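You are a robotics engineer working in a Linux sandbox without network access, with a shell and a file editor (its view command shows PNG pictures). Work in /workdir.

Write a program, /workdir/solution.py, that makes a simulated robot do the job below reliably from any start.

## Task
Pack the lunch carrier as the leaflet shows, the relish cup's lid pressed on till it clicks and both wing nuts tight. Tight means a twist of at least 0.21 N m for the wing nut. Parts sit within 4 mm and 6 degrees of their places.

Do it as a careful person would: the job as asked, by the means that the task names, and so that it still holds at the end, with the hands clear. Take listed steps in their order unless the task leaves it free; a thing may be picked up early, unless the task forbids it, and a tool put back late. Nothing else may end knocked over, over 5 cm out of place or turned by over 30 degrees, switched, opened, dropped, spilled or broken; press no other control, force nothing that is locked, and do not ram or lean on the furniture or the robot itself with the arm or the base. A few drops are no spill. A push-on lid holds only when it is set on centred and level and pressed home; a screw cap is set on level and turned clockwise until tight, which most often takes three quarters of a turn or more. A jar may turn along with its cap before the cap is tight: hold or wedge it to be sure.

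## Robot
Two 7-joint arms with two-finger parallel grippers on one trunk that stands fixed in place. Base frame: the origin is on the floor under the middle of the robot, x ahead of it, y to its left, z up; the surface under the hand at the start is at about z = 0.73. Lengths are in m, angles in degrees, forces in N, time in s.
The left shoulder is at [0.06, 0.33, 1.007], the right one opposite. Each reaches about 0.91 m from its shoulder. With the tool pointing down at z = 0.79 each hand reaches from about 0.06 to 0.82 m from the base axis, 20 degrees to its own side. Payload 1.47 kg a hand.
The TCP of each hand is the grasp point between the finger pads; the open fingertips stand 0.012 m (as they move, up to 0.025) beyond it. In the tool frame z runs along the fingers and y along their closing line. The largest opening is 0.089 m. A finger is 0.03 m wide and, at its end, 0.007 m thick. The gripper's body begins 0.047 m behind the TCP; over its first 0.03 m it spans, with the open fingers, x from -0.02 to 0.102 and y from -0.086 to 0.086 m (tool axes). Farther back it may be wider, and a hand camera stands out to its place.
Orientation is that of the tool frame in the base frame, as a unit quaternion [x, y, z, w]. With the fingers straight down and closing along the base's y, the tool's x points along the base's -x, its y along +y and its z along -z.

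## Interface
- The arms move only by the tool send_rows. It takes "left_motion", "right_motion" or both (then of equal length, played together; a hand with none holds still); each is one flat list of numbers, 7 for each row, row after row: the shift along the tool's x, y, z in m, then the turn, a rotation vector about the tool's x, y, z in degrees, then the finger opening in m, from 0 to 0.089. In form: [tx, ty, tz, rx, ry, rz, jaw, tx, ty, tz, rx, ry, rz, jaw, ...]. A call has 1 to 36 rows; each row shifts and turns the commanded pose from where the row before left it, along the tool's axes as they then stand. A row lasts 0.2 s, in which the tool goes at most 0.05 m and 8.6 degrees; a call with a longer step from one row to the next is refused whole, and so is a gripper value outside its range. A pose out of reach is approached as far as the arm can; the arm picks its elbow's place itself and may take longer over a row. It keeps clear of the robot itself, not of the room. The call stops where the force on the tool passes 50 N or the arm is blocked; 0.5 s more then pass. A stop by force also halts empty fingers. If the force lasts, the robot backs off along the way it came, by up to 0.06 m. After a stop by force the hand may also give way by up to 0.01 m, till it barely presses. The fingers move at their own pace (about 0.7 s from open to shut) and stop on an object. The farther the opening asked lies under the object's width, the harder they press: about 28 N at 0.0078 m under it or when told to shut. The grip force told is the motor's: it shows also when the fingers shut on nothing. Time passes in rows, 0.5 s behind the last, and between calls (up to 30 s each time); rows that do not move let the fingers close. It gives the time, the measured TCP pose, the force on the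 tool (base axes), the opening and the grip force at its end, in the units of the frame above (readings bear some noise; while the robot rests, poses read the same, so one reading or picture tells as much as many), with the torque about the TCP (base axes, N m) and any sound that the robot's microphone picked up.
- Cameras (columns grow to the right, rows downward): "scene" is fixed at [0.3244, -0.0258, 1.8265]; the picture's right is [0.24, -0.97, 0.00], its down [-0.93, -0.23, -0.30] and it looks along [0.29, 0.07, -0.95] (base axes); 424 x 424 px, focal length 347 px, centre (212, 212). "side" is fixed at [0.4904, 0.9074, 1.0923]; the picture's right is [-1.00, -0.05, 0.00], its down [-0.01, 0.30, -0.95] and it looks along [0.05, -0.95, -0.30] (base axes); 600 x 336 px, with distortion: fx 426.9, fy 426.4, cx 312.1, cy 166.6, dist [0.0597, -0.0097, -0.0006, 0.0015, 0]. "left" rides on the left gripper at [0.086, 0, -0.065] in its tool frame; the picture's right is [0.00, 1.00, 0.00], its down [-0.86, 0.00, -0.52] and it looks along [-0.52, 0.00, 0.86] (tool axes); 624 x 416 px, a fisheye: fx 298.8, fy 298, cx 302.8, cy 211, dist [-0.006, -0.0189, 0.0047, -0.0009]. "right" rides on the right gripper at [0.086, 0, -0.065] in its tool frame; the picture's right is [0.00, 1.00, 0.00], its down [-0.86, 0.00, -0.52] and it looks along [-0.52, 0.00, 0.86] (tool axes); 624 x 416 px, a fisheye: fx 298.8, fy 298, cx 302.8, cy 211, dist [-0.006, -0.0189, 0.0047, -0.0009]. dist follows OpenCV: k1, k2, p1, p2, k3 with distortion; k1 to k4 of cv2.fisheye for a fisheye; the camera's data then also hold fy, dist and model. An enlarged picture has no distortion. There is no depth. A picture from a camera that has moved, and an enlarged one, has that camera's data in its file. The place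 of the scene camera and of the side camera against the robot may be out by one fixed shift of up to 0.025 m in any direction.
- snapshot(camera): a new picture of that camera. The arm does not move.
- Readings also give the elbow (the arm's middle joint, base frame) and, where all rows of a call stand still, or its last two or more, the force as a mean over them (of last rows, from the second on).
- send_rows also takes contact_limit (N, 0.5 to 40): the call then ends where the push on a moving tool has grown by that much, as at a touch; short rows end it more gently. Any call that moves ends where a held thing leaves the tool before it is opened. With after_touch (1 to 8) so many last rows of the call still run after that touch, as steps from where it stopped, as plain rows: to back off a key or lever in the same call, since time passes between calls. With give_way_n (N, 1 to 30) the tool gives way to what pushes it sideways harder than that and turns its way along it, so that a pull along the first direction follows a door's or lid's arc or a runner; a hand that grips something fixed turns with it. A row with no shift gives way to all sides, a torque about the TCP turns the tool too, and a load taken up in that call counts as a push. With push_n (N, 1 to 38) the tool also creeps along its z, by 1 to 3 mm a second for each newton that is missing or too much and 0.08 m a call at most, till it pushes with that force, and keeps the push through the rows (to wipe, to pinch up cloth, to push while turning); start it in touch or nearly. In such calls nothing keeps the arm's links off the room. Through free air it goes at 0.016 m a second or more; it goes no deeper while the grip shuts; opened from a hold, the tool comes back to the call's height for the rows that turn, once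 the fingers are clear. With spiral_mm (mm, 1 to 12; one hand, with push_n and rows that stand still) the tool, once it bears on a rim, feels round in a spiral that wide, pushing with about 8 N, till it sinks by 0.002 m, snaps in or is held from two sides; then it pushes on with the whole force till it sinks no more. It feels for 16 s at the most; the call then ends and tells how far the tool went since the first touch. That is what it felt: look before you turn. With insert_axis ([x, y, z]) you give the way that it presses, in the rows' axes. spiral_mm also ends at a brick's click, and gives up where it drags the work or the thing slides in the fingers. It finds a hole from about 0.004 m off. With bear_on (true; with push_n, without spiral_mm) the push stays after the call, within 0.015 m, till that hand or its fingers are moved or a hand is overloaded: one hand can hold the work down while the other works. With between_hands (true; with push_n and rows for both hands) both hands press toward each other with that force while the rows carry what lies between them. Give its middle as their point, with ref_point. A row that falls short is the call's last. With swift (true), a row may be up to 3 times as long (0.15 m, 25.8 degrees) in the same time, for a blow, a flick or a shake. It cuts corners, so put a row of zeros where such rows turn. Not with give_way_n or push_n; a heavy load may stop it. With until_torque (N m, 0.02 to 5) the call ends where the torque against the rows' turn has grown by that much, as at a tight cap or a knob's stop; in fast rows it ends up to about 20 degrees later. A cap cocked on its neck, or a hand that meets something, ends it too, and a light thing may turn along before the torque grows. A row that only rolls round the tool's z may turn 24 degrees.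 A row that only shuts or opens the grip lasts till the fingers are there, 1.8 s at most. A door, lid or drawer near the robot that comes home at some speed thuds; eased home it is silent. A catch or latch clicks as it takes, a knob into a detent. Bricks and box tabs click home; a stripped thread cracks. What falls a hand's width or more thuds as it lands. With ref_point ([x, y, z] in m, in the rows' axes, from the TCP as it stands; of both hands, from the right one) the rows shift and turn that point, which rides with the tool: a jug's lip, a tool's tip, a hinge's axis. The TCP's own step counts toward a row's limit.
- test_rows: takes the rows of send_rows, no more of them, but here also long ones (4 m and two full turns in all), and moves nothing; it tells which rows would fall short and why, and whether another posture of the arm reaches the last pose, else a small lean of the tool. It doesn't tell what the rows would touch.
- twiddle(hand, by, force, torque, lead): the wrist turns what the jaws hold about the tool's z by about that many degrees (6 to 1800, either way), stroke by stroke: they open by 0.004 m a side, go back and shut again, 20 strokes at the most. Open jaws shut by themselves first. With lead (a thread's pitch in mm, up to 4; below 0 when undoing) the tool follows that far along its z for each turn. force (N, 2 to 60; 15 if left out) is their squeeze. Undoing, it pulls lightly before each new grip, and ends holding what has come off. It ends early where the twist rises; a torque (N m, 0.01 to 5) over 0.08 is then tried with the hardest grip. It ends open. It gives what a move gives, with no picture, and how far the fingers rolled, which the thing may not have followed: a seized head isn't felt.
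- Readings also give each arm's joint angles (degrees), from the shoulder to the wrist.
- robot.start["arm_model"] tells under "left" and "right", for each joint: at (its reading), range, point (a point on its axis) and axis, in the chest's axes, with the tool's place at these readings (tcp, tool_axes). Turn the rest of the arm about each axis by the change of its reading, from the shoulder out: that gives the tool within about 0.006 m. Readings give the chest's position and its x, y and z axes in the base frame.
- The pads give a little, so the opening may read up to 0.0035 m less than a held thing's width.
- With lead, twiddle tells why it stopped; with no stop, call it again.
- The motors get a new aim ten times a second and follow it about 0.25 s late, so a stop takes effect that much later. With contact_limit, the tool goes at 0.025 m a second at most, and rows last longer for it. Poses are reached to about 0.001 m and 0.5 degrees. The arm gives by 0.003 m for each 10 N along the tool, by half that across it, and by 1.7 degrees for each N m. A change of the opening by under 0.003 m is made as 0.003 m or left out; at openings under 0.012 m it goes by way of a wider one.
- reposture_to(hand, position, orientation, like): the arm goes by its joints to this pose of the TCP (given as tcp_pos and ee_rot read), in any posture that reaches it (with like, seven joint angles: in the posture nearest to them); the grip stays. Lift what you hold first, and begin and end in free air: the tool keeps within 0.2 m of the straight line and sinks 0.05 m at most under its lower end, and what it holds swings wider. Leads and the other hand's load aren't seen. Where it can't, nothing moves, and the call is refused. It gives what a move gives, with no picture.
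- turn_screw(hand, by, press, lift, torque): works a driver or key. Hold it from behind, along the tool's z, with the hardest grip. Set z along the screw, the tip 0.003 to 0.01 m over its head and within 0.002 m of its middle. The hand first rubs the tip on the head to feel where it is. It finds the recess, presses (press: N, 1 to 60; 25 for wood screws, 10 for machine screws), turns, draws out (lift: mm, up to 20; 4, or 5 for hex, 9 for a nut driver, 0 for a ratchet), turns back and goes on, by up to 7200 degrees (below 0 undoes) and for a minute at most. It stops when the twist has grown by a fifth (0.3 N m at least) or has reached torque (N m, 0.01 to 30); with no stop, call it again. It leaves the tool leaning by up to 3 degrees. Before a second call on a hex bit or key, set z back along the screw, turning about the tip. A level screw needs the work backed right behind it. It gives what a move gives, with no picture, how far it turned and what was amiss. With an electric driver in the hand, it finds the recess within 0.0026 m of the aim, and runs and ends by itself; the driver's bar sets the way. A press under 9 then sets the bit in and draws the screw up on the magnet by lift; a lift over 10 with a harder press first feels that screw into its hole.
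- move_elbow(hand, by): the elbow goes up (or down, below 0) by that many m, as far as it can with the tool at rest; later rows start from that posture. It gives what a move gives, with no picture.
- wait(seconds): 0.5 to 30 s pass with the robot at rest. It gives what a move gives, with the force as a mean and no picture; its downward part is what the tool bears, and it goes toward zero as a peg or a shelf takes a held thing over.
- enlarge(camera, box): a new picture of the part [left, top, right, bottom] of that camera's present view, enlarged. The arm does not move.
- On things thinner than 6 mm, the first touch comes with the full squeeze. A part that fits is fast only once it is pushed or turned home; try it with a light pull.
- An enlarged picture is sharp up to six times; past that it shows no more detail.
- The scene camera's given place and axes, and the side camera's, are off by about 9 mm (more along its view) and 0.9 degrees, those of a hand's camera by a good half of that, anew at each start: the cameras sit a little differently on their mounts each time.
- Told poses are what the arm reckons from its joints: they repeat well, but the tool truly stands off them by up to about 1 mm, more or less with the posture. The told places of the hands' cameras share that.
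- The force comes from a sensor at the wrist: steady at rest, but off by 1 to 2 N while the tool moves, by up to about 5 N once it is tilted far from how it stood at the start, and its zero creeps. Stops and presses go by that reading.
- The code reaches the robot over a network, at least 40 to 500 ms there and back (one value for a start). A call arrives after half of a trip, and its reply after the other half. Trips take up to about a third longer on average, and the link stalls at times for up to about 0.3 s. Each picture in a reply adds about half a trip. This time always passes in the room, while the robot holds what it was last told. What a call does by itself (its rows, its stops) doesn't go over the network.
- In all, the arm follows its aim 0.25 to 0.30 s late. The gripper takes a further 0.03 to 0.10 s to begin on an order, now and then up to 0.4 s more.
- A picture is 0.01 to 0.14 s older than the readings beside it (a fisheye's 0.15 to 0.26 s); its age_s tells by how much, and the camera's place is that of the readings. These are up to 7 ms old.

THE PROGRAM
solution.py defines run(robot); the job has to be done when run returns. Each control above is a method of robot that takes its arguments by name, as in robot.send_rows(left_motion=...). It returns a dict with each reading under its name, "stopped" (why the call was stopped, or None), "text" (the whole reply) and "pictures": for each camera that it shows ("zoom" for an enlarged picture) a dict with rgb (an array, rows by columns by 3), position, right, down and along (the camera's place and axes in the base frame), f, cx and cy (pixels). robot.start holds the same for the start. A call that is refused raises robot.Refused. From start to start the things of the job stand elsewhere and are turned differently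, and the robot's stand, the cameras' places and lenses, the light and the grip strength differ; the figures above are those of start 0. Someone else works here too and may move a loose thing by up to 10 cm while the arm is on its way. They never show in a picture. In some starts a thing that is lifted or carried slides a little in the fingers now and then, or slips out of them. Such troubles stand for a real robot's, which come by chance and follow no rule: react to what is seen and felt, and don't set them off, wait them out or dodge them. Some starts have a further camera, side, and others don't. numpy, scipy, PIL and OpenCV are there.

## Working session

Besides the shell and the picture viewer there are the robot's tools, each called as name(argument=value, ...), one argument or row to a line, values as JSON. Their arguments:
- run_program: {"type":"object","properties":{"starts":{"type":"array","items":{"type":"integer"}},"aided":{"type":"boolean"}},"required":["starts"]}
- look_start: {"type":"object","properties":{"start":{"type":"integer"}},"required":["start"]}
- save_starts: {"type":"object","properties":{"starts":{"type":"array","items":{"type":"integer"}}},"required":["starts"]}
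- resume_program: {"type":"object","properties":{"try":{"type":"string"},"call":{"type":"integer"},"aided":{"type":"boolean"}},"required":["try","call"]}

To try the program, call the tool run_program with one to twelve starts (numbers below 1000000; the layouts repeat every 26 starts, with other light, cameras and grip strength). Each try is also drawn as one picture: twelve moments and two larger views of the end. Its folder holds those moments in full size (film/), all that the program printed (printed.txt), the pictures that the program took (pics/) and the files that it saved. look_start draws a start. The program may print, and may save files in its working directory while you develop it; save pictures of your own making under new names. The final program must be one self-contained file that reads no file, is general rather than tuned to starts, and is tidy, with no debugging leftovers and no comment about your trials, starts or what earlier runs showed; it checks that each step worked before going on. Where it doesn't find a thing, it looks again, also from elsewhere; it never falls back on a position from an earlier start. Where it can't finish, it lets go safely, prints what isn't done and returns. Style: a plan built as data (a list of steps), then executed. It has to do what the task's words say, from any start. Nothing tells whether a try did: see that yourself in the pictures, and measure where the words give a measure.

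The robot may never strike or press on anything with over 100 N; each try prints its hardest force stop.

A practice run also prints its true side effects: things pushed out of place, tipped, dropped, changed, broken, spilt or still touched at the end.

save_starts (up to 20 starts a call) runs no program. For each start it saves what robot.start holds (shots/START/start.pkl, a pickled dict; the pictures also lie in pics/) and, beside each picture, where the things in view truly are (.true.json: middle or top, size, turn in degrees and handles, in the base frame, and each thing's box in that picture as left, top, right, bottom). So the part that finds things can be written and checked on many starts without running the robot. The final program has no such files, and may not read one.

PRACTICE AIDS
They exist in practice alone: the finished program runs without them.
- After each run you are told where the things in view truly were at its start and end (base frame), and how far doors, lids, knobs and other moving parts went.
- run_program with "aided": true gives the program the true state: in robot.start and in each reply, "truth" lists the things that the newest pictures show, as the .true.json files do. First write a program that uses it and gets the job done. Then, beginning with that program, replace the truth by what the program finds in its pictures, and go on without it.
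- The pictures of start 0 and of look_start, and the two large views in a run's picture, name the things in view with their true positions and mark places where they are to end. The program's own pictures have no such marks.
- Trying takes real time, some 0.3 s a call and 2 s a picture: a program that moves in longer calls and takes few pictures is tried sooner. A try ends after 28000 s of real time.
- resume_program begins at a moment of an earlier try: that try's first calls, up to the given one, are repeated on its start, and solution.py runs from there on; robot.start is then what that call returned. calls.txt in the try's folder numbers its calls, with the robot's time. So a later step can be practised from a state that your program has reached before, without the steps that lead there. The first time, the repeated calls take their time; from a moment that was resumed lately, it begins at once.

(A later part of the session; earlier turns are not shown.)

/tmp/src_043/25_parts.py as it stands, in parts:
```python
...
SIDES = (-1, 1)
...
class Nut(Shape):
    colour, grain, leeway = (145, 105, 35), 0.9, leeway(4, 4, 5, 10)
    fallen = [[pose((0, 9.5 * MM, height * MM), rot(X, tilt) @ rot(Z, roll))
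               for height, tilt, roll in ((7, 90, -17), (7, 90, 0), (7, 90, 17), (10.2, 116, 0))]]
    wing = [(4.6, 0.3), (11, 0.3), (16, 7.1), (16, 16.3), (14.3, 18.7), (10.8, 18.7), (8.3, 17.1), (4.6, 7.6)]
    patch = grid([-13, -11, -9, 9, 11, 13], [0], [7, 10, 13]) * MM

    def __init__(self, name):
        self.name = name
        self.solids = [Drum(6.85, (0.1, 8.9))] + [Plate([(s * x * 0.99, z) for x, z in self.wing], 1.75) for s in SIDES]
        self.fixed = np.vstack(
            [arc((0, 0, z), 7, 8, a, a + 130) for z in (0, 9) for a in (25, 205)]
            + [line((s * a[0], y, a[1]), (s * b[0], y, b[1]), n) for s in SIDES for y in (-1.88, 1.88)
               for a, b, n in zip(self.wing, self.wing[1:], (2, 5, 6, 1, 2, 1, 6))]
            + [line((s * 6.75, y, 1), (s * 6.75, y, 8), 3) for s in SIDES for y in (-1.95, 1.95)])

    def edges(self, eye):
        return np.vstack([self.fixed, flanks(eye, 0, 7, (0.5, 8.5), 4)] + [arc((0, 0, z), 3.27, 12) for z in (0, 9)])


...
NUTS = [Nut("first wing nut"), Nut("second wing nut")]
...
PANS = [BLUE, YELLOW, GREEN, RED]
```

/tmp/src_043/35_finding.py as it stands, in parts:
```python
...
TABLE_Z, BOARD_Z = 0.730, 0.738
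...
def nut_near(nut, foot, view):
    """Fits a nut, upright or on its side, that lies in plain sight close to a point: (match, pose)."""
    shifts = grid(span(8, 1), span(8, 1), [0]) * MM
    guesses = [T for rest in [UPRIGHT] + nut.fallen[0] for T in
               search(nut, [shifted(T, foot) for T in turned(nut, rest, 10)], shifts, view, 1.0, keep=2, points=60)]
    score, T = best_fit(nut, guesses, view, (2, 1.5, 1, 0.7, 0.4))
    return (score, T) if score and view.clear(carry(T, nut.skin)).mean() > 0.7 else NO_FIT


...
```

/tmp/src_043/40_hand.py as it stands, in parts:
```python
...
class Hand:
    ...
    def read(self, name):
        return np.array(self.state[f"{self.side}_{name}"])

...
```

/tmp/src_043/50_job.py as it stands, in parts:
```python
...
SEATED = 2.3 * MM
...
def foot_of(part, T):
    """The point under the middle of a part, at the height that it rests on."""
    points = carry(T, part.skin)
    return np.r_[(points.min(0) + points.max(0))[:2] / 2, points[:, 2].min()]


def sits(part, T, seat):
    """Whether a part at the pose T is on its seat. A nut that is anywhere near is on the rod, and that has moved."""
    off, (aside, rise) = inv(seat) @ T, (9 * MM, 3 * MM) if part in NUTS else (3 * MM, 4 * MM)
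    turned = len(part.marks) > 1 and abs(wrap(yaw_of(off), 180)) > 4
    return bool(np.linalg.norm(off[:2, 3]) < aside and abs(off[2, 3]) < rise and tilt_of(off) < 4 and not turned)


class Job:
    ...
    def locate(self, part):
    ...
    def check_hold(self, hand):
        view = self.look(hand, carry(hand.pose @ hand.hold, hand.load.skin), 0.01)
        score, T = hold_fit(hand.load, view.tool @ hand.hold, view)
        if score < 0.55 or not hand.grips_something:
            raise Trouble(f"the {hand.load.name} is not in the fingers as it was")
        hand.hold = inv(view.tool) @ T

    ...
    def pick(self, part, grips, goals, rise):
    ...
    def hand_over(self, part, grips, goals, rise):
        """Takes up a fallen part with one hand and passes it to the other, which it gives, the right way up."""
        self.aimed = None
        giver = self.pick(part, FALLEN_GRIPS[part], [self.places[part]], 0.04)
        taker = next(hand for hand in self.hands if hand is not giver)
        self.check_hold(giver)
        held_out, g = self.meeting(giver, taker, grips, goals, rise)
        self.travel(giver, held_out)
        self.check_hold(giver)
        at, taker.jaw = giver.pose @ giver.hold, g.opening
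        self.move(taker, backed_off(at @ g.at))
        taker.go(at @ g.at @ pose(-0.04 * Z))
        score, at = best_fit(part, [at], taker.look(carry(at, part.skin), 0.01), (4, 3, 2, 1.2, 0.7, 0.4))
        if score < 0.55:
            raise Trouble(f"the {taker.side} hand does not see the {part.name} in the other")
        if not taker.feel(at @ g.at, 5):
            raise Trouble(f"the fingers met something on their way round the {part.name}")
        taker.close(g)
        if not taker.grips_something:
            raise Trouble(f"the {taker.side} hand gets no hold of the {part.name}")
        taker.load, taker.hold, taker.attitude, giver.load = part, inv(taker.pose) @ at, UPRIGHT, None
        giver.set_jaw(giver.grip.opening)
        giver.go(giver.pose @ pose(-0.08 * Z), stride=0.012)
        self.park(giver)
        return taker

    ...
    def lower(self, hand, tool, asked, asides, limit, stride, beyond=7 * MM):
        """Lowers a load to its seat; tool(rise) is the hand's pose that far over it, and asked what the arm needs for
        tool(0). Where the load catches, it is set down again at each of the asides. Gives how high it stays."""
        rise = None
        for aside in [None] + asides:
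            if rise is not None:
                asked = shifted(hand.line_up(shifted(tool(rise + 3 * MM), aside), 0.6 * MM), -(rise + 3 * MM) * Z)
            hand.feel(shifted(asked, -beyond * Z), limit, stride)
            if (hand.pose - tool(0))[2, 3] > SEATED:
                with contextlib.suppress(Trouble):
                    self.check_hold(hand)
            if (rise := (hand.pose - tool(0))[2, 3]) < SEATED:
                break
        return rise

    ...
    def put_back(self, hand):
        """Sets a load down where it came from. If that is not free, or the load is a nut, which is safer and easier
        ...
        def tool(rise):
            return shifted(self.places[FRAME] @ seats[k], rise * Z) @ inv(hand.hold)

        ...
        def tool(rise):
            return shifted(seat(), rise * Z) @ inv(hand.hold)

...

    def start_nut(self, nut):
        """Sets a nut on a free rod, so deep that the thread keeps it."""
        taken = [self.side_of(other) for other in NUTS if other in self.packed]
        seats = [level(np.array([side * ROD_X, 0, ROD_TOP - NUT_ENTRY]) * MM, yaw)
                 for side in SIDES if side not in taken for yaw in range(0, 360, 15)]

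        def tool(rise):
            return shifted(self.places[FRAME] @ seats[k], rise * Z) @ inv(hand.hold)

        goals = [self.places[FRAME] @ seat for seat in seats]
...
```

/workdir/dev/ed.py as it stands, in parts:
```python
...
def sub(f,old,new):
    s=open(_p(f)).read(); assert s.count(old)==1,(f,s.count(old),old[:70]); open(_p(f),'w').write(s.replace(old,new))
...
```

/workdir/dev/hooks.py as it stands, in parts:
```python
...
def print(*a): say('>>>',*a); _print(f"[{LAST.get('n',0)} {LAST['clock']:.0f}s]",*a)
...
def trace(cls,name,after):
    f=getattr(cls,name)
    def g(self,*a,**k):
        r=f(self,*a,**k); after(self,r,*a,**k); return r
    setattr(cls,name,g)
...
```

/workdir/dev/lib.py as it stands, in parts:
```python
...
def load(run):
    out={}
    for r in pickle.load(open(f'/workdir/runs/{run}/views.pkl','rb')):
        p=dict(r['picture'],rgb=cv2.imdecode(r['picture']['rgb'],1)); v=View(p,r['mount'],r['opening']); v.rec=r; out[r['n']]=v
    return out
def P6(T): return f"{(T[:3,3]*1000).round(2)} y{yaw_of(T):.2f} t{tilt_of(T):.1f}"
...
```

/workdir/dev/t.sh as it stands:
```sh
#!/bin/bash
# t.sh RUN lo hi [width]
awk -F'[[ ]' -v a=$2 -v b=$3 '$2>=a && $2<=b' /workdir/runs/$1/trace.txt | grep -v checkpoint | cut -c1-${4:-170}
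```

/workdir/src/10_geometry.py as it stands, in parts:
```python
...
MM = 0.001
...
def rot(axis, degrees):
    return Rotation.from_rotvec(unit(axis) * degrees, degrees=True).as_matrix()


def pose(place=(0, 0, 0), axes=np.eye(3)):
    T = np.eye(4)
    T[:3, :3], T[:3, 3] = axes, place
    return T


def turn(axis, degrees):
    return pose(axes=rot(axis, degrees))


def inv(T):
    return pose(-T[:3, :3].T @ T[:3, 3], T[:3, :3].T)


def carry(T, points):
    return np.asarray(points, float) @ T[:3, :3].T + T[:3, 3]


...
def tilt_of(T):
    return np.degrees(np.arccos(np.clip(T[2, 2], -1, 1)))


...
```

```bash
cd /workdir; cat src/40_hand.py; cat dev/hooks.py dev/x9.py dev/cut.py
```

```text
# ---------------------------------------------------------------- the arms

DOWN = turn(Y, 180)
UPPER_ARM, FOREARM, WRIST_BACK, WRIST_OFFSET = 0.298, 0.351, 0.247, 0.076
LONGEST, ROLL_RANGE = 0.638, 150
EASY_POSTURE = [12, -21, -30, 124, -11, 74, 10]
HAND_SKIN = np.vstack([solid.skin(0.03) for solid in BODY_SOLIDS + CAMERA_SOLIDS])


class Trouble(Exception):
    """Something did not go as it should."""


class OutOfReach(Trouble):
    """The arms cannot get to where they would have to."""


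class Hand:
    """One arm with its gripper and camera. Poses are those of the TCP, as that camera's data reckon them.
    load is the part in the fingers, hold its pose in the tool's axes, attitude a pose in which it can be set down."""

    def __init__(self, robot, side):
        self.robot, self.side, self.state = robot, side, robot.start
        model = robot.start["arm_model"][side]
        self.shoulder = np.add(robot.start["chest position"], model["point"][0])
        self.wrist_sense = np.sign(np.dot(model["axis"][6], model["tool_axes"][2]))
        self.outward = np.sign(self.shoulder[1])
        self.bias, self.mount, self.jaw = np.eye(4), CAMERA_MOUNT, WIDE_OPEN
        self.aim, self.rested = self.told, False
        self.load, self.hold, self.grip, self.attitude = None, None, None, None
        self.heard = []
        self.blank = View(robot.start["pictures"][side], CAMERA_MOUNT, WIDE_OPEN)

    def order(self, control, **arguments):
        self.state = control(**arguments)
        self.heard += re.findall("heard: (.*)", self.state["text"])

    def read(self, name):
        return np.array(self.state[f"{self.side}_{name}"])

    @property
    def told(self):
        return pose(self.read("tcp_pos"), Rotation.from_quat(self.read("ee_rot")).as_matrix())

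    @property
    def pose(self):
        return self.bias @ self.told

    @property
    def grips_something(self):
        return self.read("opening") > 1.2 * MM and self.read("grasp_force") > 2

    @property
    def twisted(self):
        """Whether the shoulder has wound itself up toward the stops of its joints."""
        return np.abs(self.read("joint angles")[[0, 2]]).max() > 110

    @property
    def parked(self):
        return self.posed(np.array([0.42, 0.48 * self.outward, 1.03]), -Z, 0)

    # What the arm can reach, reckoned with its elbow up.

    def arm(self, place, along):
        """For a TCP and a tool axis: the distance from shoulder to wrist, the forearm's direction, the elbow."""
        flange = place - WRIST_BACK * along - self.shoulder
        forearm = unit(flange)
        for _ in range(3):
            wrist = flange - WRIST_OFFSET * unit(forearm - along * (forearm @ along))
            length, across = np.linalg.norm(wrist), np.cross(Z, wrist)
            bend = np.degrees(np.arccos(min(1, (length ** 2 + FOREARM ** 2 - UPPER_ARM ** 2) / (2 * length * FOREARM))))
            forearm = rot(across, bend + 12.7) @ unit(wrist)
        return length, forearm, self.shoulder + wrist - FOREARM * rot(across, -12.7) @ forearm

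    def roll(self, T):
        """The angle of the wrist's last joint at a pose."""
        forearm = self.arm(T[:3, 3], T[:3, 2])[1]
        return np.degrees(np.arctan2(-forearm @ T[:3, 1], forearm @ T[:3, 0]))

    def posed(self, place, along, roll):
        forearm = self.arm(place, along)[1]
        x = rot(along, roll) @ unit(forearm - along * (forearm @ along))
        return pose(place, np.c_[x, np.cross(along, x), along])

    def strain(self, T):
        """0 for an easy pose, growing toward the arm's limits, and infinite beyond them."""
        along = T[:3, 2]
        length, forearm, _ = self.arm(T[:3, 3], along)
        bend, roll = angle_between(forearm, along), abs(self.roll(T))
        swivel = angle_between(np.cross(forearm, along), np.cross(forearm, -Z))
        ahead = (T[:3, 3] - WRIST_BACK * along)[0]
        if not (0.3 < length < LONGEST and 25 < bend < 135 and roll < ROLL_RANGE and swivel < 140 and ahead > 0.26):
            return np.inf
        return (max(0, length - 0.6) / 0.04 + max(0, 50 - bend) / 20 + max(0, swivel - 90) / 30
                + max(0, 0.36 - ahead) / 0.08 + 0.5 * (roll / ROLL_RANGE) ** 4)

    def bones(self, T):
        """Points along the arm, from the elbow to the gripper's body."""
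        elbow, flange = self.arm(T[:3, 3], T[:3, 2])[2], T[:3, 3] - WRIST_BACK * T[:3, 2]
        return np.vstack([np.linspace(elbow, flange, 8), np.linspace(flange, T[:3, 3] - 0.1 * T[:3, 2], 4)])

    def drawn_in(self, T):
        """The pose, drawn toward the shoulder as far as it takes to reach it."""
        for _ in range(100):
            if self.arm(T[:3, 3], T[:3, 2])[0] < LONGEST - 0.004:
                return T
            T = shifted(T, 0.003 * unit(flat(self.shoulder - T[:3, 3])))
        raise OutOfReach(f"the {self.side} arm is too short")

    def raised(self, T, ceiling):
        """A pose over T at which the hand and its load are above the ceiling."""
        points = np.vstack([HAND_SKIN, grid([-0.016, 0.016], [-0.05, 0.05], [0.025])]
                           + ([carry(self.hold, self.load.skin)] if self.load else []))
        return self.drawn_in(shifted(T, max(0, ceiling - carry(T, points)[:, 2].min()) * Z))

    # Moving.

    def send(self, poses, **options):
        """Plays one row for each pose; False if the robot stopped on the way."""
        rows, self.rested = [], False
        for T in poses:
            T = inv(self.bias) @ T
            step, self.aim = untwist(inv(self.aim) @ T), T
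            rows.append([*step[:3], *np.degrees(step[3:]), self.jaw])
        for first in range(0, len(rows), 36):
            motion = {f"{self.side}_motion": np.ravel(rows[first:first + 36]).tolist()}
            self.order(self.robot.send_rows, **motion, **options)
            if self.state["stopped"]:
                self.aim = self.told
                return False
        return True

    def way(self, goals, stride):
        """Poses from the present aim through the goals, easing in and out, with the wrist kept off its stop."""
        poses, A = [], self.bias @ self.aim
        joint = self.wrist_sense * self.read("joint angles")[6]
        roll = joint + wrap(self.roll(A) - joint)
        for B in goals:
            distance, angle = gap(A, B)
            end = self.roll(B) if angle > 20 else roll + wrap(self.roll(B) - roll)
            fewest = 1 + int(max(distance / stride, angle / 6, abs(end - roll) / 6))
            for count in range(fewest, 4 * fewest + 10):
                shares = np.linspace(0, 1, count + 1)[1:]
                shares -= 0.1 * np.sin(2 * np.pi * shares) * (count > 3)
                leg = [self.posed(A[:3, 3] + s * (B[:3, 3] - A[:3, 3]), unit(A[:3, 2] + s * (B[:3, 2] - A[:3, 2])),
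                                  roll + s * (end - roll)) for s in shares]
                if all(np.less(gap(P, Q), (0.048, 8.4)).all() for P, Q in zip([A] + leg, leg)):
                    break
            else:
                raise OutOfReach(f"the {self.side} wrist finds no smooth way")
            poses, A, roll = poses + leg, B, end
        return poses

    def go(self, *goals, stride=0.028):
        if not self.send(self.way(goals, stride)):
            raise Trouble(f"the {self.side} arm was stopped: {self.state['stopped']}")
        if gap(self.told, self.aim)[0] > 0.008:
            self.rest()
            if gap(self.told, self.aim)[0] > 0.005:
                self.aim = self.told

    def feel(self, goal, limit, stride=2 * MM):
        """Goes to a pose unless the hand or its load touches something first; True if it got there."""
        return self.send(self.way([goal], stride), contact_limit=limit)

    def line_up(self, goal, tolerance):
        """Comes down to a pose, making up for the friction in the joints; gives the pose that it had to ask for."""
        asked, marks = goal, carry(self.hold, self.load.marks) if self.load else np.zeros((1, 3))
        for _ in range(5):
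            self.go(shifted(asked, 6 * MM * Z), asked, stride=4 * MM)
            self.rest()
            miss = np.linalg.norm((carry(goal, marks) - carry(self.pose, marks))[:, :2], axis=1).max()
            if miss < tolerance:
                break
            asked = asked @ blend(np.eye(4), inv(self.pose) @ goal, 0.7)
        if miss > 2.5 * MM:
            raise Trouble(f"the {self.side} arm does not get to where it is aimed")
        return asked

    def bear_on(self, surface, force, until=lambda: False):
        """Comes down on what is at about that pose and presses it with a force, pushing it to neither side."""
        self.rest()
        zero = self.read("force")
        if self.feel(shifted(surface, -0.006 * Z), 3, stride=1 * MM):
            raise Trouble(f"the {self.side} hand finds nothing to press on")
        for _ in range(30):
            felt = self.read("force") - zero
            if felt[2] > force or until():
                return
            if self.pose[2, 3] < surface[2, 3] - 0.008:
                break
            self.send([shifted(self.bias @ self.aim, np.r_[0.5 * felt[:2], -2] * MM)])
        raise Trouble(f"what the {self.side} hand presses on gives way")

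    def roll_by(self, degrees, step, shift=0 * X, **options):
        """Turns the fingers about their own axis, clockwise if they point down, and shifts them meanwhile."""
        start = self.bias @ self.aim
        shares = np.linspace(0, 1, 1 + int(np.ceil(abs(degrees) / step)))[1:]
        return self.send([shifted(start, s * shift) @ turn(Z, s * degrees) for s in shares], **options)

    def set_jaw(self, opening):
        self.jaw = float(np.clip(opening, 0, WIDE_OPEN))
        self.send([self.bias @ self.aim])

    def close(self, grip):
        self.grip = grip
        self.set_jaw(grip.shut)
        if self.read("grasp_force") < 10:
            self.set_jaw(grip.shut - 3.2 * MM)

    def untwist_arm(self):
        """Brings the joints back to an easy posture, in the free air beside the work."""
        for rise in (0.05, 0.12):
            if self.twisted:
                self.go(shifted(self.parked, rise * Z))
                with contextlib.suppress(self.robot.Refused):
                    self.order(self.robot.reposture_to, hand=self.side, position=self.read("tcp_pos").tolist(),
                               orientation=self.read("ee_rot").tolist(), like=EASY_POSTURE)
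                self.aim = self.told

    def lift_elbow(self):
        low = self.arm(self.pose[:3, 3], self.pose[:3, 2])[2][2] - self.read("elbow")[2]
        if low > 0.025:
            self.order(self.robot.move_elbow, hand=self.side, by=float(low))
            self.rested = False

    def rest(self):
        for _ in range(6):
            if self.rested:
                break
            before = self.told
            self.order(self.robot.wait, seconds=0.5)
            self.rested = np.less(gap(before, self.told), (0.3 * MM, 0.15)).all()

    # Looking.

    def view(self, picture):
        view = View(picture, self.mount, float(self.read("opening")))
        self.bias = view.tool @ inv(self.told)
        view.screens = [(self.load, view.tool @ self.hold)] if self.load else []
        return view

    def wide(self):
        self.rest()
        return self.view(self.robot.snapshot(camera=self.side)["pictures"][self.side])

    def zoom(self, box):
        self.rest()
        return self.view(self.robot.enlarge(camera=self.side, box=[int(v) for v in box])["pictures"]["zoom"])

    def lens(self, T):
        """What the camera would take in with the tool at T."""
        lens = self.blank
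        lens.tool, lens.camera, lens.opening = T, T @ self.mount, float(self.read("opening"))
        lens.screens = [(self.load, T @ self.hold)] if self.load else []
        return lens

    def sees(self, T, points, screens):
        lens = self.lens(T)
        lens.screens += screens
        return lens.clear(points) & lens.inside(lens.project(points), 40)

    def look(self, points, margin=0.006):
        """An enlarged picture of the points and what is round them."""
        self.rest()
        lens = self.lens(self.pose)
        seen = carry(inv(lens.camera), points)
        slopes = np.clip(seen[:, :2] / np.maximum(seen[:, 2:], 0.01), (-1.4, -0.85), (1.4, 0.85))
        half = max(0.17, np.ptp(slopes, axis=0).max() / 2 + margin / max(0.05, seen[:, 2].mean()))
        square = (slopes.min(0) + slopes.max(0)) / 2 + half * grid(SIDES, SIDES)
        corners = np.sort(lens.project(carry(lens.camera, np.c_[square, np.ones(4)])), axis=0)
        return self.zoom([*np.clip(corners[1], 0, lens.size - 40), *np.clip(corners[2], 40, lens.size)])


import pickle, time as _time
np.set_printoptions(suppress=True,precision=1,linewidth=220)
LOG=[]; CALLS=[]; LAST={'clock':0,'truth':[]}
def P6(T): return f"{T[:3,3]*1000} y{yaw_of(T):.1f} t{tilt_of(T):.1f}"
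def V6(T): return untwist(T)*[1e3,1e3,1e3,57.3,57.3,57.3]
import signal
def _late(*a): raise RuntimeError('watchdog')
def watch(t):
    try: signal.signal(signal.SIGALRM,_late); signal.alarm(t)
    except ValueError: LAST['nowatch']=1
class Spy:
    def __init__(s,r): s.r=r; s.start=r.start; s.Refused=r.Refused; s.n=0
    def __getattr__(s,k):
        f=getattr(s.r,k)
        def g(**a):
            watch(0); r=f(**a); s.n+=1; LAST['n']=s.n; watch(240)
            if s.n>4500: raise RuntimeError('too many calls')
            if 'clock' in r: LAST['clock']=r['clock']
            if k not in('enlarge','snapshot','test_rows'):
                side='left' if 'left_motion' in a or a.get('hand')=='left' else 'right' if 'right_motion' in a or a.get('hand')=='right' else LAST.get('side','left'); LAST['side']=side
                CALLS.append(f"{s.n} {r['clock']:.1f} {k} {side[0]} rows{len(a.get(side+'_motion',[]))//7} { {x:y for x,y in a.items() if 'motion' not in x} } "+' '.join(f"{x[0:3]}={r[side+'_'+x]}" for x in('tcp_pos','ee_rot','force','wrist_torque','opening','grasp_force','joint angles'))+f" {r['stopped'] or ''}")
            if r.get('truth'): LAST['truth']=r['truth']
            snd=[l for l in r.get('text','').split('\n') if any(w in l.lower() for w in('sound','click','thud','heard','crack'))]
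            if snd: say('SOUND',[x[:200] for x in snd],[k for k in r if 'sound' in k])
            if r.get('stopped'): say('stop:',r['stopped'][:110]) if 'as much as was asked' not in r['stopped'] else 0
            return r
        return g
TRACE=[]
def say(*a): TRACE.append(f"[{LAST.get('n',0)} {LAST['clock']:.0f}s] "+' '.join(str(x) for x in a))
_print=print
def print(*a): say('>>>',*a); _print(f"[{LAST.get('n',0)} {LAST['clock']:.0f}s]",*a)
_view=Hand.view
def _v(self,picture):
    v=_view(self,picture); v.rec=dict(n=LAST.get('n',0),side=self.side,picture=picture,mount=self.mount,opening=v.opening,fits={},truth=LAST['truth'],hold=self.hold); LOG.append(v.rec); return v
Hand.view=_v
_match=match
def match(shape,T,views):
    q=_match(shape,T,views)
    for v in views:
        if hasattr(v,'rec') and q>=v.rec['fits'].get(shape.name,(-1,))[0]-(1 if len(views)>1 else 0): v.rec['fits'][shape.name]=(q,T,v.project(carry(T,seen_outline(shape,T,v)[:,:3])))
    return q
def dump():
    open('log.txt','w').write('\n'.join(CALLS)); open('trace.txt','w').write('\n'.join(TRACE)+'\n')
    for r in LOG:
        im=r['picture']['rgb'].copy(); y=14
        for name,(q,T,px) in r['fits'].items():
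            if q>.3:
                for u,v in px: cv2.circle(im,(int(round(u)),int(round(v))),1,(0,255,255),-1)
            cv2.putText(im,f"{name} {q:.2f}",(3,y+14),0,.5,(255,255,0)); y+=14
        cv2.putText(im,f"#{r['n']} {r['side']}",(3,14),0,.5,(255,255,0))
        cv2.imwrite(f"v{r['n']:04d}.jpg",im[...,::-1])
        r['picture']=dict(r['picture'],rgb=cv2.imencode('.jpg',r['picture']['rgb'],[cv2.IMWRITE_JPEG_QUALITY,97,cv2.IMWRITE_JPEG_SAMPLING_FACTOR,cv2.IMWRITE_JPEG_SAMPLING_FACTOR_444])[1])
    pickle.dump(LOG,open('views.pkl','wb'))
def st(h,tag=''):
    say(tag,h.side[0],P6(h.pose),'lag',V6(inv(h.aim)@h.told)[:3],'F',h.read('force'),'M',np.array2string(h.read('wrist_torque'),precision=2),'jaw',round(float(h.read('opening'))*1000,1),h.read('grasp_force'))

def trace(cls,name,after):
    f=getattr(cls,name)
    def g(self,*a,**k):
        r=f(self,*a,**k); after(self,r,*a,**k); return r
    setattr(cls,name,g)
def tr(name):
    c=[t for t in LAST['truth'] if all(w in t['name'] for w in name.split())]
    return [(np.round(np.array(t['centre'])*1000,1).tolist(),t.get('yaw'),t.get('tilt')) for t in c]
trace(Job,'check_hold',lambda j,r,h: say('hold vs plan',V6(h.grip.at@h.hold),f"q{LOG[-1]['fits'].get(h.load.name,[0])[0]:.2f}",'jaw',round(float(h.read('opening'))*1000,1),h.read('grasp_force')))
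trace(Job,'choose',lambda j,r,part,*a: say('==',part.name,r[0].side,'grip',P6(r[1].at),'at',P6(j.places[part])))
trace(Job,'fit_frame',lambda j,r,S: say('frame',P6(j.places[FRAME]),'miss %.2f'%(frame_from(j.places[FRAME],S)[1]*1000)))
trace(Job,'sight',lambda j,r,h,part,reach: say('sight',part.name,P6(r),f"q{LOG[-1]['fits'].get(part.name,[0])[0]:.2f}"))
trace(Hand,'line_up',lambda h,r,goal,tol: say('lined',(h.pose-goal)[:3,3]*1000,'asked',(r-goal)[:3,3]*1000))
trace(Hand,'feel',lambda h,r,*a,**k: say('feel',r,'load' if h.load else 'tool',P6(h.pose@h.hold if h.load else h.pose),'F',h.read('force')))
import base64,zlib
def checkpoint(job,tag):
    names={p:p.name for p in LOOSE_PARTS+NUTS+[ROD]}
    d=dict(places={names[p]:T for p,T in job.places.items()},packed=[names[p] for p in job.packed],out=[h.side for h in job.out],snug=[names[p] for p in job.snug],fastened=[names[p] for p in job.fastened],centred=[names[p] for p in job.centred],
           homes={names[p]:T for p,T in job.homes.items()},found=[names[p] for p in job.found],aimed=job.aimed and (names[job.aimed[0]],job.aimed[1]),tried=[(names[p],T) for p,T in job.tried],
           hands=[{k:v for k,v in vars(h).items() if k in('state','bias','mount','jaw','aim','hold','heard','attitude')}|dict(load=h.load and h.load.name,grip=getattr(h,'grip',None) and vars(h.grip)) for h in job.hands],
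           start={k:v for k,v in job.robot.start.items() if k not in('pictures','truth')},
           pics={s:dict(job.robot.start['pictures'][s]) for s in('left','right')},n=LAST['n'])
    for h in d['hands']: h['state']={k:v for k,v in h['state'].items() if k not in('pictures','truth')}
    for s in d['pics']: d['pics'][s]['rgb']=d['pics'][s]['rgb']*0
    d['uncalibrated']=[h.side for h in job.hands if h.mount is CAMERA_MOUNT]
    open(f"ck_{LAST['n']}.txt",'w').write("CK='"+base64.b64encode(zlib.compress(pickle.dumps(d))).decode()+"'\n"); say('checkpoint',tag,LAST['n'])
def restore(robot):
    d=pickle.loads(zlib.decompress(base64.b64decode(CK))); parts={p.name:p for p in LOOSE_PARTS+NUTS+[ROD]}
    robot=Spy(robot); robot.start=dict(d['start'],pictures=d['pics']); robot.n=LAST['n']=d['n']; job=Job(robot)
    job.places={parts[n]:T for n,T in d['places'].items()}; job.packed=[parts[n] for n in d['packed']]
    for h,v in zip(job.hands,d['hands']):
        vars(h).update(v); h.load=parts.get(v['load']); h.grip=v['grip'] and Grip(**({'shut':0.02,'cost':0,'sink':0.005*v['grip'].get('grounded',0)}|{k:x for k,x in v['grip'].items() if k not in('width','grounded')}))
        if h.side in d.get('out',[d.get('busy')]): job.out.append(h)
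    job.snug=[parts[n] for n in d.get('snug',[])]; job.fastened=[parts[n] for n in d.get('fastened',[])]
    job.homes={parts[n]:foot_of(parts[n],T) if T.ndim==2 else T for n,T in d.get('homes',{}).items()}; job.centred=[parts[n] for n in d.get('centred',['relish cup'] if 'pan lid' in d['packed'] else [])]
    for h in job.hands:
        if h.load and h.attitude is None: h.attitude=d['homes'][h.load.name]
    job.found=[parts[n] for n in d.get('found',['frame'])]
    job.aimed=d.get('aimed') and (parts[d['aimed'][0]],d['aimed'][1]); job.tried=[(parts[n],T) for n,T in d.get('tried',[])]
    return job
trace(Hand,'bear_on',lambda h,r,*a,**k: st(h,'bearing'))
trace(Hand,'roll_by',lambda h,r,deg,step,*a,**k: st(h,f'rolled {deg:.0f} {r}') if step<15 else 0)
trace(Job,'sight_rod',lambda j,r,h,side,reach: say('rod',r[2]*1000,'was',rod_tip(j.places[FRAME],side)[:3,3]*1000,'elev %.0f'%(90-angle_between(r[1]-r[2],Z)),f"q{LOG[-1]['fits'].get('rod',[0])[0]:.2f}"))
trace(Job,'follow',lambda j,r,top,seen: say('follow',top.name,P6(seen),f"q{LOG[-1]['fits'].get(top.name,[0])[0]:.2f}",'frame',P6(j.places[FRAME])))
trace(Job,'survey',lambda j,r,h,where,parts: say('survey',h.side[0],where,' '.join(f'{k}:{v[0]:.2f}' for k,v in LOG[-1]['fits'].items()),'known',len(j.places)))
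trace(Job,'pair_for',lambda j,r,nut: say('pair',r[0].side,P6(r[1]),'holder',P6(r[3])))
trace(Job,'meeting',lambda j,r,giver,taker,*a: say('meeting',giver.side,V6(r[0]),'along',r[0][:3,2],'taker along',(r[0]@giver.hold@r[1].at)[:3,2]))
trace(Job,'seek',lambda j,r,h,view,part,z: say('seek',part.name,f'z{z*1000:.0f} q{r[0]:.2f}',P6(r[1])) if r[1] is not None and part in j.homes else 0)
trace(Hand,'close',lambda h,r,g: st(h,'closed'))
trace(Hand,'untwist_arm',lambda h,r: say('untwisted',h.side,h.read('joint angles'),P6(h.pose),h.state['text'][:200].replace('\n',' ')))
trace(Job,'put_down',lambda j,r,h,place: say('put down at',P6(place)))


_run=run
def _wrap(step):
    f=step.action
    def g(job,*a):
        say('####',step.text)
        try: f(job,*a)
        finally: checkpoint(job,step.text)
    step.action=g
for _s in PLAN: _wrap(_s)
def run(robot):
    t0=_time.time()
    try:
        if 'CK' in globals():
            job=restore(robot); globals()['Job']=lambda r: job; _run(job.robot)
        else: _run(Spy(robot))
    finally:
        watch(0); say('nowatch' if LAST.get('nowatch') else '','real time',round(_time.time()-t0),'cpu',round(_time.process_time())); dump()

PLAN[:]=PLAN[:10]
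```

```bash
cd /workdir; dev/t.sh 043_start167 105 215 200; ls runs/043_start167 | grep ck_ | head -30; grep -h "sight .* pan " runs/04[03]*/trace.txt | head -3
```

```text
[105 197s] feel True load [547.3 -25.8 891.2] y-4.9 t0.0 F [-0.1 -0.2 -2.4]
[107 198s] rod [620.6 -31.8 930. ] was [620.6 -32.4 930.9] elev 51 q0.82
[108 206s] feel False load [547.1 -26.3 774.8] y-4.9 t0.1 F [-0.3 -0.3 -2. ]
[112 210s] sight yellow pan [547.3 -26.5 774.9] y-5.0 t0.3 q0.84
[112 210s] #### thread the green pan on the rods
[112 210s] == green pan right grip [  3.3 -54.   52.8] y-0.0 t172.0 at [ 561.3 -238.5  737.4] y-0.2 t1.0
[118 224s] rod [621.3 -32.6 931.7] was [620.6 -32.4 930.9] elev 72 q0.80
[122 229s] rod [474.2 -19.4 931.7] was [473.2 -19.3 930.9] elev 71 q0.78
[122 229s] frame [547.5 -25.9 730.9] y174.9 t0.0 miss 0.11
[122 229s] == green pan right grip [  3.3 -54.   52.8] y-0.0 t172.0 at [ 561.3 -238.5  737.4] y-0.2 t1.0
[127 237s] sight green pan [ 561.1 -240.1  740. ] y-0.3 t0.7 q0.87
[127 237s] == green pan right grip [  3.3 -54.   52.8] y-0.0 t172.0 at [ 561.1 -240.1  740. ] y-0.3 t0.7
[130 240s] sight green pan [ 560.7 -240.4  740.2] y-0.4 t0.7 q0.88
[132 245s] feel True tool [ 561.8 -294.4  791.7] y-0.3 t172.5 F [0.  0.  0.5]
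[133 246s] closed r [ 561.9 -294.2  791.7] y-0.3 t172.4 lag [-0.9 -0.4  1.2] F [0.2 0.3 0. ] M [-0.13  0.08  0.01] jaw 5.7 27.7
[134 248s] feel True load [ 560.3 -240.   764.4] y-0.5 t0.8 F [ 0.3 -0.1 -2.7]
[137 250s] hold vs plan [ 1.1 -0.8  1.  -0.1 -0.  -0.7] q0.84 jaw 5.7 27.2
[141 258s] rod [621.5 -32.4 931.4] was [621.2 -32.5 930.9] elev 74 q0.85
[145 262s] hold vs plan [ 1.1 -0.8  1.2  0.  -0.  -0.6] q0.82 jaw 5.7 26.9
[146 266s] feel True load [546.7 -26.1 914.7] y-4.9 t0.4 F [ 0.1  0.2 -2.7]
[151 273s] lined [0.1 0.2 0.2] asked [ 0.4  0.4 -0.2]
[152 277s] feel True load [547.1 -26.4 890.7] y-4.9 t0.3 F [ 0.2  0.  -2.6]
[154 278s] rod [621.2 -32.9 931.6] was [621.2 -32.5 930.9] elev 47 q0.64
[155 284s] feel False load [547.8 -26.3 816.8] y-5.1 t0.3 F [ 0.3  0.2 -1.5]
[159 288s] hold vs plan [-1.2 -1.   0.4 -0.5  3.9 -0.5] q0.77 jaw 5.7 27.4
[164 294s] sight green pan [544.7 -25.7 816. ] y-4.9 t3.6 q0.81
[164 294s] #### thread the red pan on the rods
[164 294s] == red pan right grip [ -0.  -54.   53.1] y-0.0 t180.0 at [558.9 179.3 737. ] y-0.1 t0.4
[168 299s] rod [621.1 -32.2 931.7] was [621.2 -32.5 930.9] elev 77 q0.79
[172 304s] rod [473.7 -19.8 931.2] was [473.8 -19.3 930.9] elev 77 q0.75
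[172 304s] frame [547.3 -26.  730.9] y175.2 t0.0 miss 0.12
[172 304s] == red pan right grip [ -0.  -54.   53.1] y-0.0 t180.0 at [558.9 179.3 737. ] y-0.1 t0.4
[177 312s] sight red pan [561.2 180.3 740.4] y-0.2 t0.7 q0.89
[177 312s] == red pan right grip [ -0.  -54.   53.1] y-0.0 t180.0 at [561.2 180.3 740.4] y-0.2 t0.7
[181 317s] sight red pan [560.6 180.2 740.5] y-0.3 t0.7 q0.90
[183 321s] feel True tool [558.7 125.9 792.2] y-0.4 t179.6 F [ 0.3 -0.1  0. ]
[184 322s] closed r [558.8 125.9 792.4] y-0.5 t179.6 lag [-1.  -0.   0.8] F [ 0.1 -0.8  1.1] M [0.02 0.12 0.04] jaw 5.7 27.0
[185 324s] feel True load [559.  180.1 764. ] y-0.2 t0.1 F [ 0.4 -0.1 -1.1]
[187 325s] hold vs plan [ 0.6 -0.6  0.7  0.2 -0.2  0.2] q0.89 jaw 5.7 27.0
[191 332s] rod [621.4 -32.1 931.9] was [621.  -32.2 930.9] elev 79 q0.80
[195 338s] rod [473.8 -19.5 930.8] was [473.6 -19.8 930.9] elev 79 q0.79
[195 338s] frame [547.5 -25.8 730.9] y175.1 t0.0 miss 0.05
[199 343s] hold vs plan [ 0.7 -0.8  0.5 -0.1 -0.2  0.2] q0.87 jaw 5.7 26.6
[200 346s] feel True load [546.6 -25.2 913.2] y-4.7 t0.5 F [ 0.3 -0.3 -1.2]
[206 355s] lined [ 0.1  0.3 -0. ] asked [ 0.6 -0.9 -0. ]
[207 359s] feel True load [547.3 -25.8 890.9] y-4.7 t0.2 F [ 0.2  0.  -1.2]
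[210 362s] rod [621.2 -32.6 931.8] was [621.2 -32.1 930.9] elev 53 q0.72
[211 365s] feel False load [547.6 -25.5 855.1] y-4.7 t0.1 F [ 0.5 -0.1 -1.2]
[214 368s] hold vs plan [-0.4 -0.7  0.9  0.2  1.7  0.3] q0.81 jaw 5.7 26.9
ck_1004.txt
ck_1034.txt
ck_112.txt
ck_1153.txt
ck_1449.txt
ck_1466.txt
ck_1528.txt
ck_1567.txt
ck_1610.txt
ck_164.txt
ck_1652.txt
ck_1695.txt
ck_1738.txt
ck_1780.txt
ck_1822.txt
ck_1864.txt
ck_23.txt
ck_233.txt
ck_272.txt
ck_312.txt
ck_331.txt
ck_348.txt
ck_376.txt
ck_444.txt
ck_504.txt
ck_531.txt
ck_581.txt
ck_653.txt
ck_66.txt
ck_699.txt
[41 98s] sight blue pan [ 573.6 -463.3  739.4] y40.4 t0.5 q0.89
[45 103s] sight blue pan [ 573.8 -463.8  739.4] y40.4 t0.3 q0.89
[73 159s] sight blue pan [590.1 -99.1 737.1] y89.7 t0.2 q0.83
```

```bash
cd /workdir; dev/t.sh 043_start157 700 860 200 | head -90; cat dev/nuts.py; cat dev/lib.py
```

```text
[700 1330s] lined [ 0.1  0.6 -0.5] asked [0. 0. 0.]
[701 1332s] feel True tool [547.2  53.5 954.9] y175.5 t179.6 F [0.  0.7 0.6]
[703 1338s] rolled 180 True r [548.   53.2 955.2] y-4.8 t179.6 lag [-0.3  0.1  0.3] F [-2.8 -2.   1.2] M [-0.18 -0.04  0.03] jaw 3.9 24.2
[709 1346s] sight first wing nut [547.9  52.5 920.4] y175.2 t0.8 q0.79
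[711 1350s] lined [ 0.1  0.7 -0.2] asked [0. 0. 0.]
[712 1352s] feel True tool [548.   53.2 954.2] y175.3 t179.8 F [-0.2  0.9  0.6]
[714 1358s] rolled 180 True r [548.8  52.9 954.1] y-4.9 t179.5 lag [0.  0.2 0.9] F [-2.3 -2.6  0.7] M [-0.19  0.08  0.04] jaw 3.9 24.5
[720 1366s] sight first wing nut [548.1  52.7 919.6] y-5.0 t0.5 q0.77
[722 1370s] lined [ 0.2  0.9 -0.2] asked [0. 0. 0.]
[723 1372s] feel True tool [548.3  53.  954. ] y175.0 t179.6 F [-0.2  0.8  0.5]
[725 1379s] rolled 180 True r [548.4  53.2 953.9] y-4.7 t179.5 lag [-0.5  0.1  0.3] F [-1.5 -1.5  0.9] M [-0.08  0.2   0.04] jaw 3.9 24.1
[731 1388s] sight first wing nut [548.4  52.7 919.2] y175.3 t0.9 q0.77
[734 1393s] lined [ 0.2  0.2 -1. ] asked [0. 0. 0.]
[735 1395s] feel True tool [548.6  53.  953.4] y175.7 t179.4 F [-0.4  0.6  0.8]
[737 1398s] stop: stopped in row 6 (right hand): the torque grew by the amount asked; the commanded pose is now the measured one
[737 1398s] rolled 180 False r [548.4  52.8 953.6] y139.6 t179.6 lag [0. 0. 0.] F [-0.2  0.8  0.7] M [-0.12 -0.05 -0.02] jaw 3.9 23.5
[743 1411s] follow pan lid [571.8 123.3 887.6] y179.5 t2.1 q0.56 frame [572.1 123.9 729.6] y72.9 t0.0
[744 1411s] follow handle [572.8 124.  884.2] y71.7 t0.5 q0.74 frame [572.4 123.2 729.6] y71.5 t0.0
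[744 1411s] #### set the second wing nut on the other rod
[753 1420s] survey r (0.62, 0.29) second wing nut:0.13 known 10
[765 1443s] survey l (0.62, 0.29) second wing nut:0.40 known 10
[774 1459s] survey l (0.62, 0.08) second wing nut:0.22 known 10
[782 1482s] survey r (0.62, 0.08) second wing nut:0.63 known 11
[782 1482s] == second wing nut right grip [ -0.  -15.8  29.3] y-90.0 t157.5 at [ 440.2 -390.1  738.2] y54.6 t0.4
[787 1497s] >>> Could not set the second wing nut on the other rod: the second wing nut is no longer where it was.
[787 1497s] #### look over the table and find the frame
[794 1511s] survey l (0.62, 0.29)  known 10
[800 1522s] survey r (0.62, 0.29)  known 10
[804 1529s] follow pan lid [572.  123.2 887.5] y178.0 t3.8 q0.57 frame [572.3 123.7 729.6] y71.5 t0.0
[805 1529s] follow handle [572.9 123.5 884.4] y71.7 t0.7 q0.78 frame [572.5 122.7 729.6] y71.5 t0.0
[805 1529s] #### set the second wing nut on the other rod
[814 1538s] survey r (0.62, 0.29) second wing nut:0.14 known 10
[826 1560s] survey l (0.62, 0.29) second wing nut:0.40 known 10
[835 1576s] survey l (0.62, 0.08) second wing nut:0.22 known 10
[843 1600s] survey r (0.62, 0.08) second wing nut:0.63 known 11
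[843 1600s] == second wing nut right grip [ -0.  -15.7  28.9] y-90.0 t157.5 at [ 439.7 -391.5  737.5] y54.4 t1.0
[848 1614s] >>> Could not set the second wing nut on the other rod: the second wing nut is no longer where it was.
[848 1614s] #### look over the table and find the frame
[855 1629s] survey l (0.62, 0.29)  known 10
exec(open('/workdir/dev/lib.py').read())
import re,json
class R: pass
r=R(); r.start=pickle.load(open('/workdir/shots/7/start.pkl','rb'))
def bite(at,g):
    tool=g.at@pose(fingertip(0.032)*Z)
    return -max(carry(inv(tool),grid([16*s],(-1.9,1.9),(10,14))*MM)[:,2].min() for s in SIDES)*1000
def test(tag,at,frame):
    job=Job(r); job.places={FRAME:frame}
    for p,h in zip(PANS+[PAN_LID,HANDLE],(7,45,83,121,157.5,155)): job.places[p]=frame@pose(h*MM*Z); job.packed.append(p)
    nut=NUTS[0]; job.places[nut]=at
    goals=[frame@level(np.array([s*ROD_X,0,ROD_TOP-NUT_ENTRY])*MM,y) for s in SIDES for y in range(0,360,15)]
    t=time.time(); out=f"{tag} {P6(at)} roll {np.degrees(np.arcsin(at[2,0])):.0f} low {foot_of(nut,at)[2]*1000:.1f} | "
    try:
        h,g,k=job.choose(nut,wing_grips(1.6),goals,0.03); out+=f"direct {h.side} bite {bite(at,g):.1f} lean {180-tilt_of(at@g.at):.0f} cost {g.cost:.1f}"
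    except OutOfReach:
        try:
            h,g,k=job.choose(nut,moving_grips,[at],0.04); out+=f"MOVE {h.side} open {g.opening*1000:.0f} lean {180-tilt_of(at@g.at):.0f} cost {g.cost:.1f} sink {g.sink*1000:.0f} tool {P6(at@g.at)}"
        except OutOfReach: out+="!!!!! none"
    print(out,f"{time.time()-t:.1f}s")
if __name__=='__main__':
  for run in sys.argv[1:]:
    V=load(run); seen=[]
    frame=None
    for n,v in sorted(V.items()):
        for name,(q,T,_) in v.rec['fits'].items():
            if 'nut' in name and q>.7 and T[2,3]<.76 and np.linalg.norm(v.eye-T[:3,3])<.26 and all(gap(T,S)[0]>.005 or gap(T,S)[1]>10 for S in seen):
                seen.append(T); test(f"{run[4:]} {n}",T,level((.55,0,.73),90))
import glob,pickle,sys,time
from PIL import Image, ImageDraw
for f in sorted(glob.glob('/workdir/src/*.py')): exec(compile(open(f).read(),f,'exec'))
np.set_printoptions(suppress=True,linewidth=200,precision=2)
def draw(view,P,col=(0,255,255),im=None):
    if im is None: im=view.rgb.copy()
    for u,v in view.project(P[:,:3]):
        if abs(u)<1e4 and abs(v)<1e4: cv2.circle(im,(int(round(u)),int(round(v))),1,col,-1)
    return im
def sheet(ims,cols,sc=1,labels=None,out='/tmp/m.png'):
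    ims=[Image.fromarray(i) for i in ims]
    if sc!=1: ims=[i.resize((int(i.width*sc),int(i.height*sc)),Image.LANCZOS) for i in ims]
    w=max(i.width for i in ims);h=max(i.height for i in ims)
    M=Image.new('RGB',(w*cols,h*((len(ims)+cols-1)//cols)))
    for k,im in enumerate(ims):
        if labels: ImageDraw.Draw(im).text((3,3),str(labels[k]),fill=(255,255,0))
        M.paste(im,((k%cols)*w,(k//cols)*h))
    M.save(out)
def load(run):
    out={}
    for r in pickle.load(open(f'/workdir/runs/{run}/views.pkl','rb')):
        p=dict(r['picture'],rgb=cv2.imdecode(r['picture']['rgb'],1)); v=View(p,r['mount'],r['opening']); v.rec=r; out[r['n']]=v
    return out
def P6(T): return f"{(T[:3,3]*1000).round(2)} y{yaw_of(T):.2f} t{tilt_of(T):.1f}"
def V6(T): return untwist(T)*[1e3,1e3,1e3,57.3,57.3,57.3]
```

```bash
cd /workdir; cp -r src /tmp/src_043b; python - <<'E'
exec(open('/workdir/dev/ed.py').read())
sub('50_job.py','''            if (hand.pose - tool(0))[2, 3] > SEATED:
                with contextlib.suppress(Trouble):
                    self.check_hold(hand)
            if (rise := (hand.pose - tool(0))[2, 3]) < SEATED:
                break
''','''            if (rise := (hand.pose - tool(0))[2, 3]) > SEATED:
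                with contextlib.suppress(Trouble):
                    self.check_hold(hand)
                marks = carry(hand.hold, hand.load.marks)
                rise = (carry(hand.pose, marks) - carry(tool(0), marks))[:, 2].max()
            if rise < SEATED:
                break
''')
sub('50_job.py','''    return bool(np.linalg.norm(off[:2, 3]) < aside and abs(off[2, 3]) < rise and tilt_of(off) < 4 and not turned)
''','''    cocked = tilt_of(off) > (2 if part in PANS else 4)
    return bool(np.linalg.norm(off[:2, 3]) < aside and abs(off[2, 3]) < rise and not cocked and not turned)
''')
sub('50_job.py','''            self.aimed = None
            self.put_back(self.pick(nut, moving_grips, [self.locate(nut)], 0.04))
''','''            self.move_to_board(nut)
''')
sub('50_job.py','''    def start_nut(self, nut):
''','''    def move_to_board(self, nut):
        """Moves a nut that lies awkwardly to the middle of a board. One that stands on its wings is set down
        leaning, so that it tips onto its side, and is then looked for again."""
        self.aimed = None
        hand = self.pick(nut, moving_grips, [self.locate(nut)], 0.04)
        on_its_wings = tilt_of(hand.attitude) > 150
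        if on_its_wings:
            leaning = [hand.attitude @ turn(X, 25 * side) for side in SIDES]
            hand.attitude = max(leaning, key=lambda T: (T @ inv(hand.hold))[2, 0])
        self.put_back(hand)
        if on_its_wings:
            del self.places[nut]

    def start_nut(self, nut):
''')
sub('25_parts.py','''               for height, tilt, roll in ((7, 90, -17), (7, 90, 0), (7, 90, 17), (10.2, 116, 0))]]
''','''               for height, tilt, roll in ((7, 90, -17), (7, 90, 0), (7, 90, 17), (10.2, 116, 0))]
              + [pose(18.7 * MM * Z, rot(X, 180))]]
''')
sub('35_finding.py','"""Fits a nut, upright or on its side, that','"""Fits a nut, upright or fallen over, that')
E
cat > dev/nut_up.py <<'E'
exec(open('/workdir/dev/lib.py').read())
import re,multiprocessing as mp
def one(run):
    V=load(run); out=[]
    tr=open(f'/workdir/runs/{run}/trace.txt').read()
    sights={int(m) for m in re.findall(r'\[(\d+) \d+s\] (?:sight|hold)',tr)}
    cnt=0
    for n,v in sorted(V.items()):
        for name,(q,T,_) in v.rec['fits'].items():
            if 'nut' in name and q>.55 and T[2,3]<.76 and n not in sights and cnt<(5 if '157' not in run else 6):
                cnt+=1
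                foot=foot_of(NUTS[0],T); foot[2]=BOARD_Z
                t=time.time(); s,U=nut_near(NUTS[0],foot,v)
                out.append(f"{run} {n} was q{q:.2f} {P6(T)} now q{s:.2f} {P6(U) if U is not None else ''} {time.time()-t:.1f}s"+(' <<<<<' if U is not None and tilt_of(U)>150 else ''))
    return out
runs=[r.split('/')[-1] for r in sorted(glob.glob('/workdir/runs/04[03]_*'))]
with mp.Pool(8) as p:
    for o in p.imap(one,runs): print('\n'.join(o),flush=True)
E
nproc; OMP_NUM_THREADS=1 timeout 200 python dev/nut_up.py
```

```text
2
```

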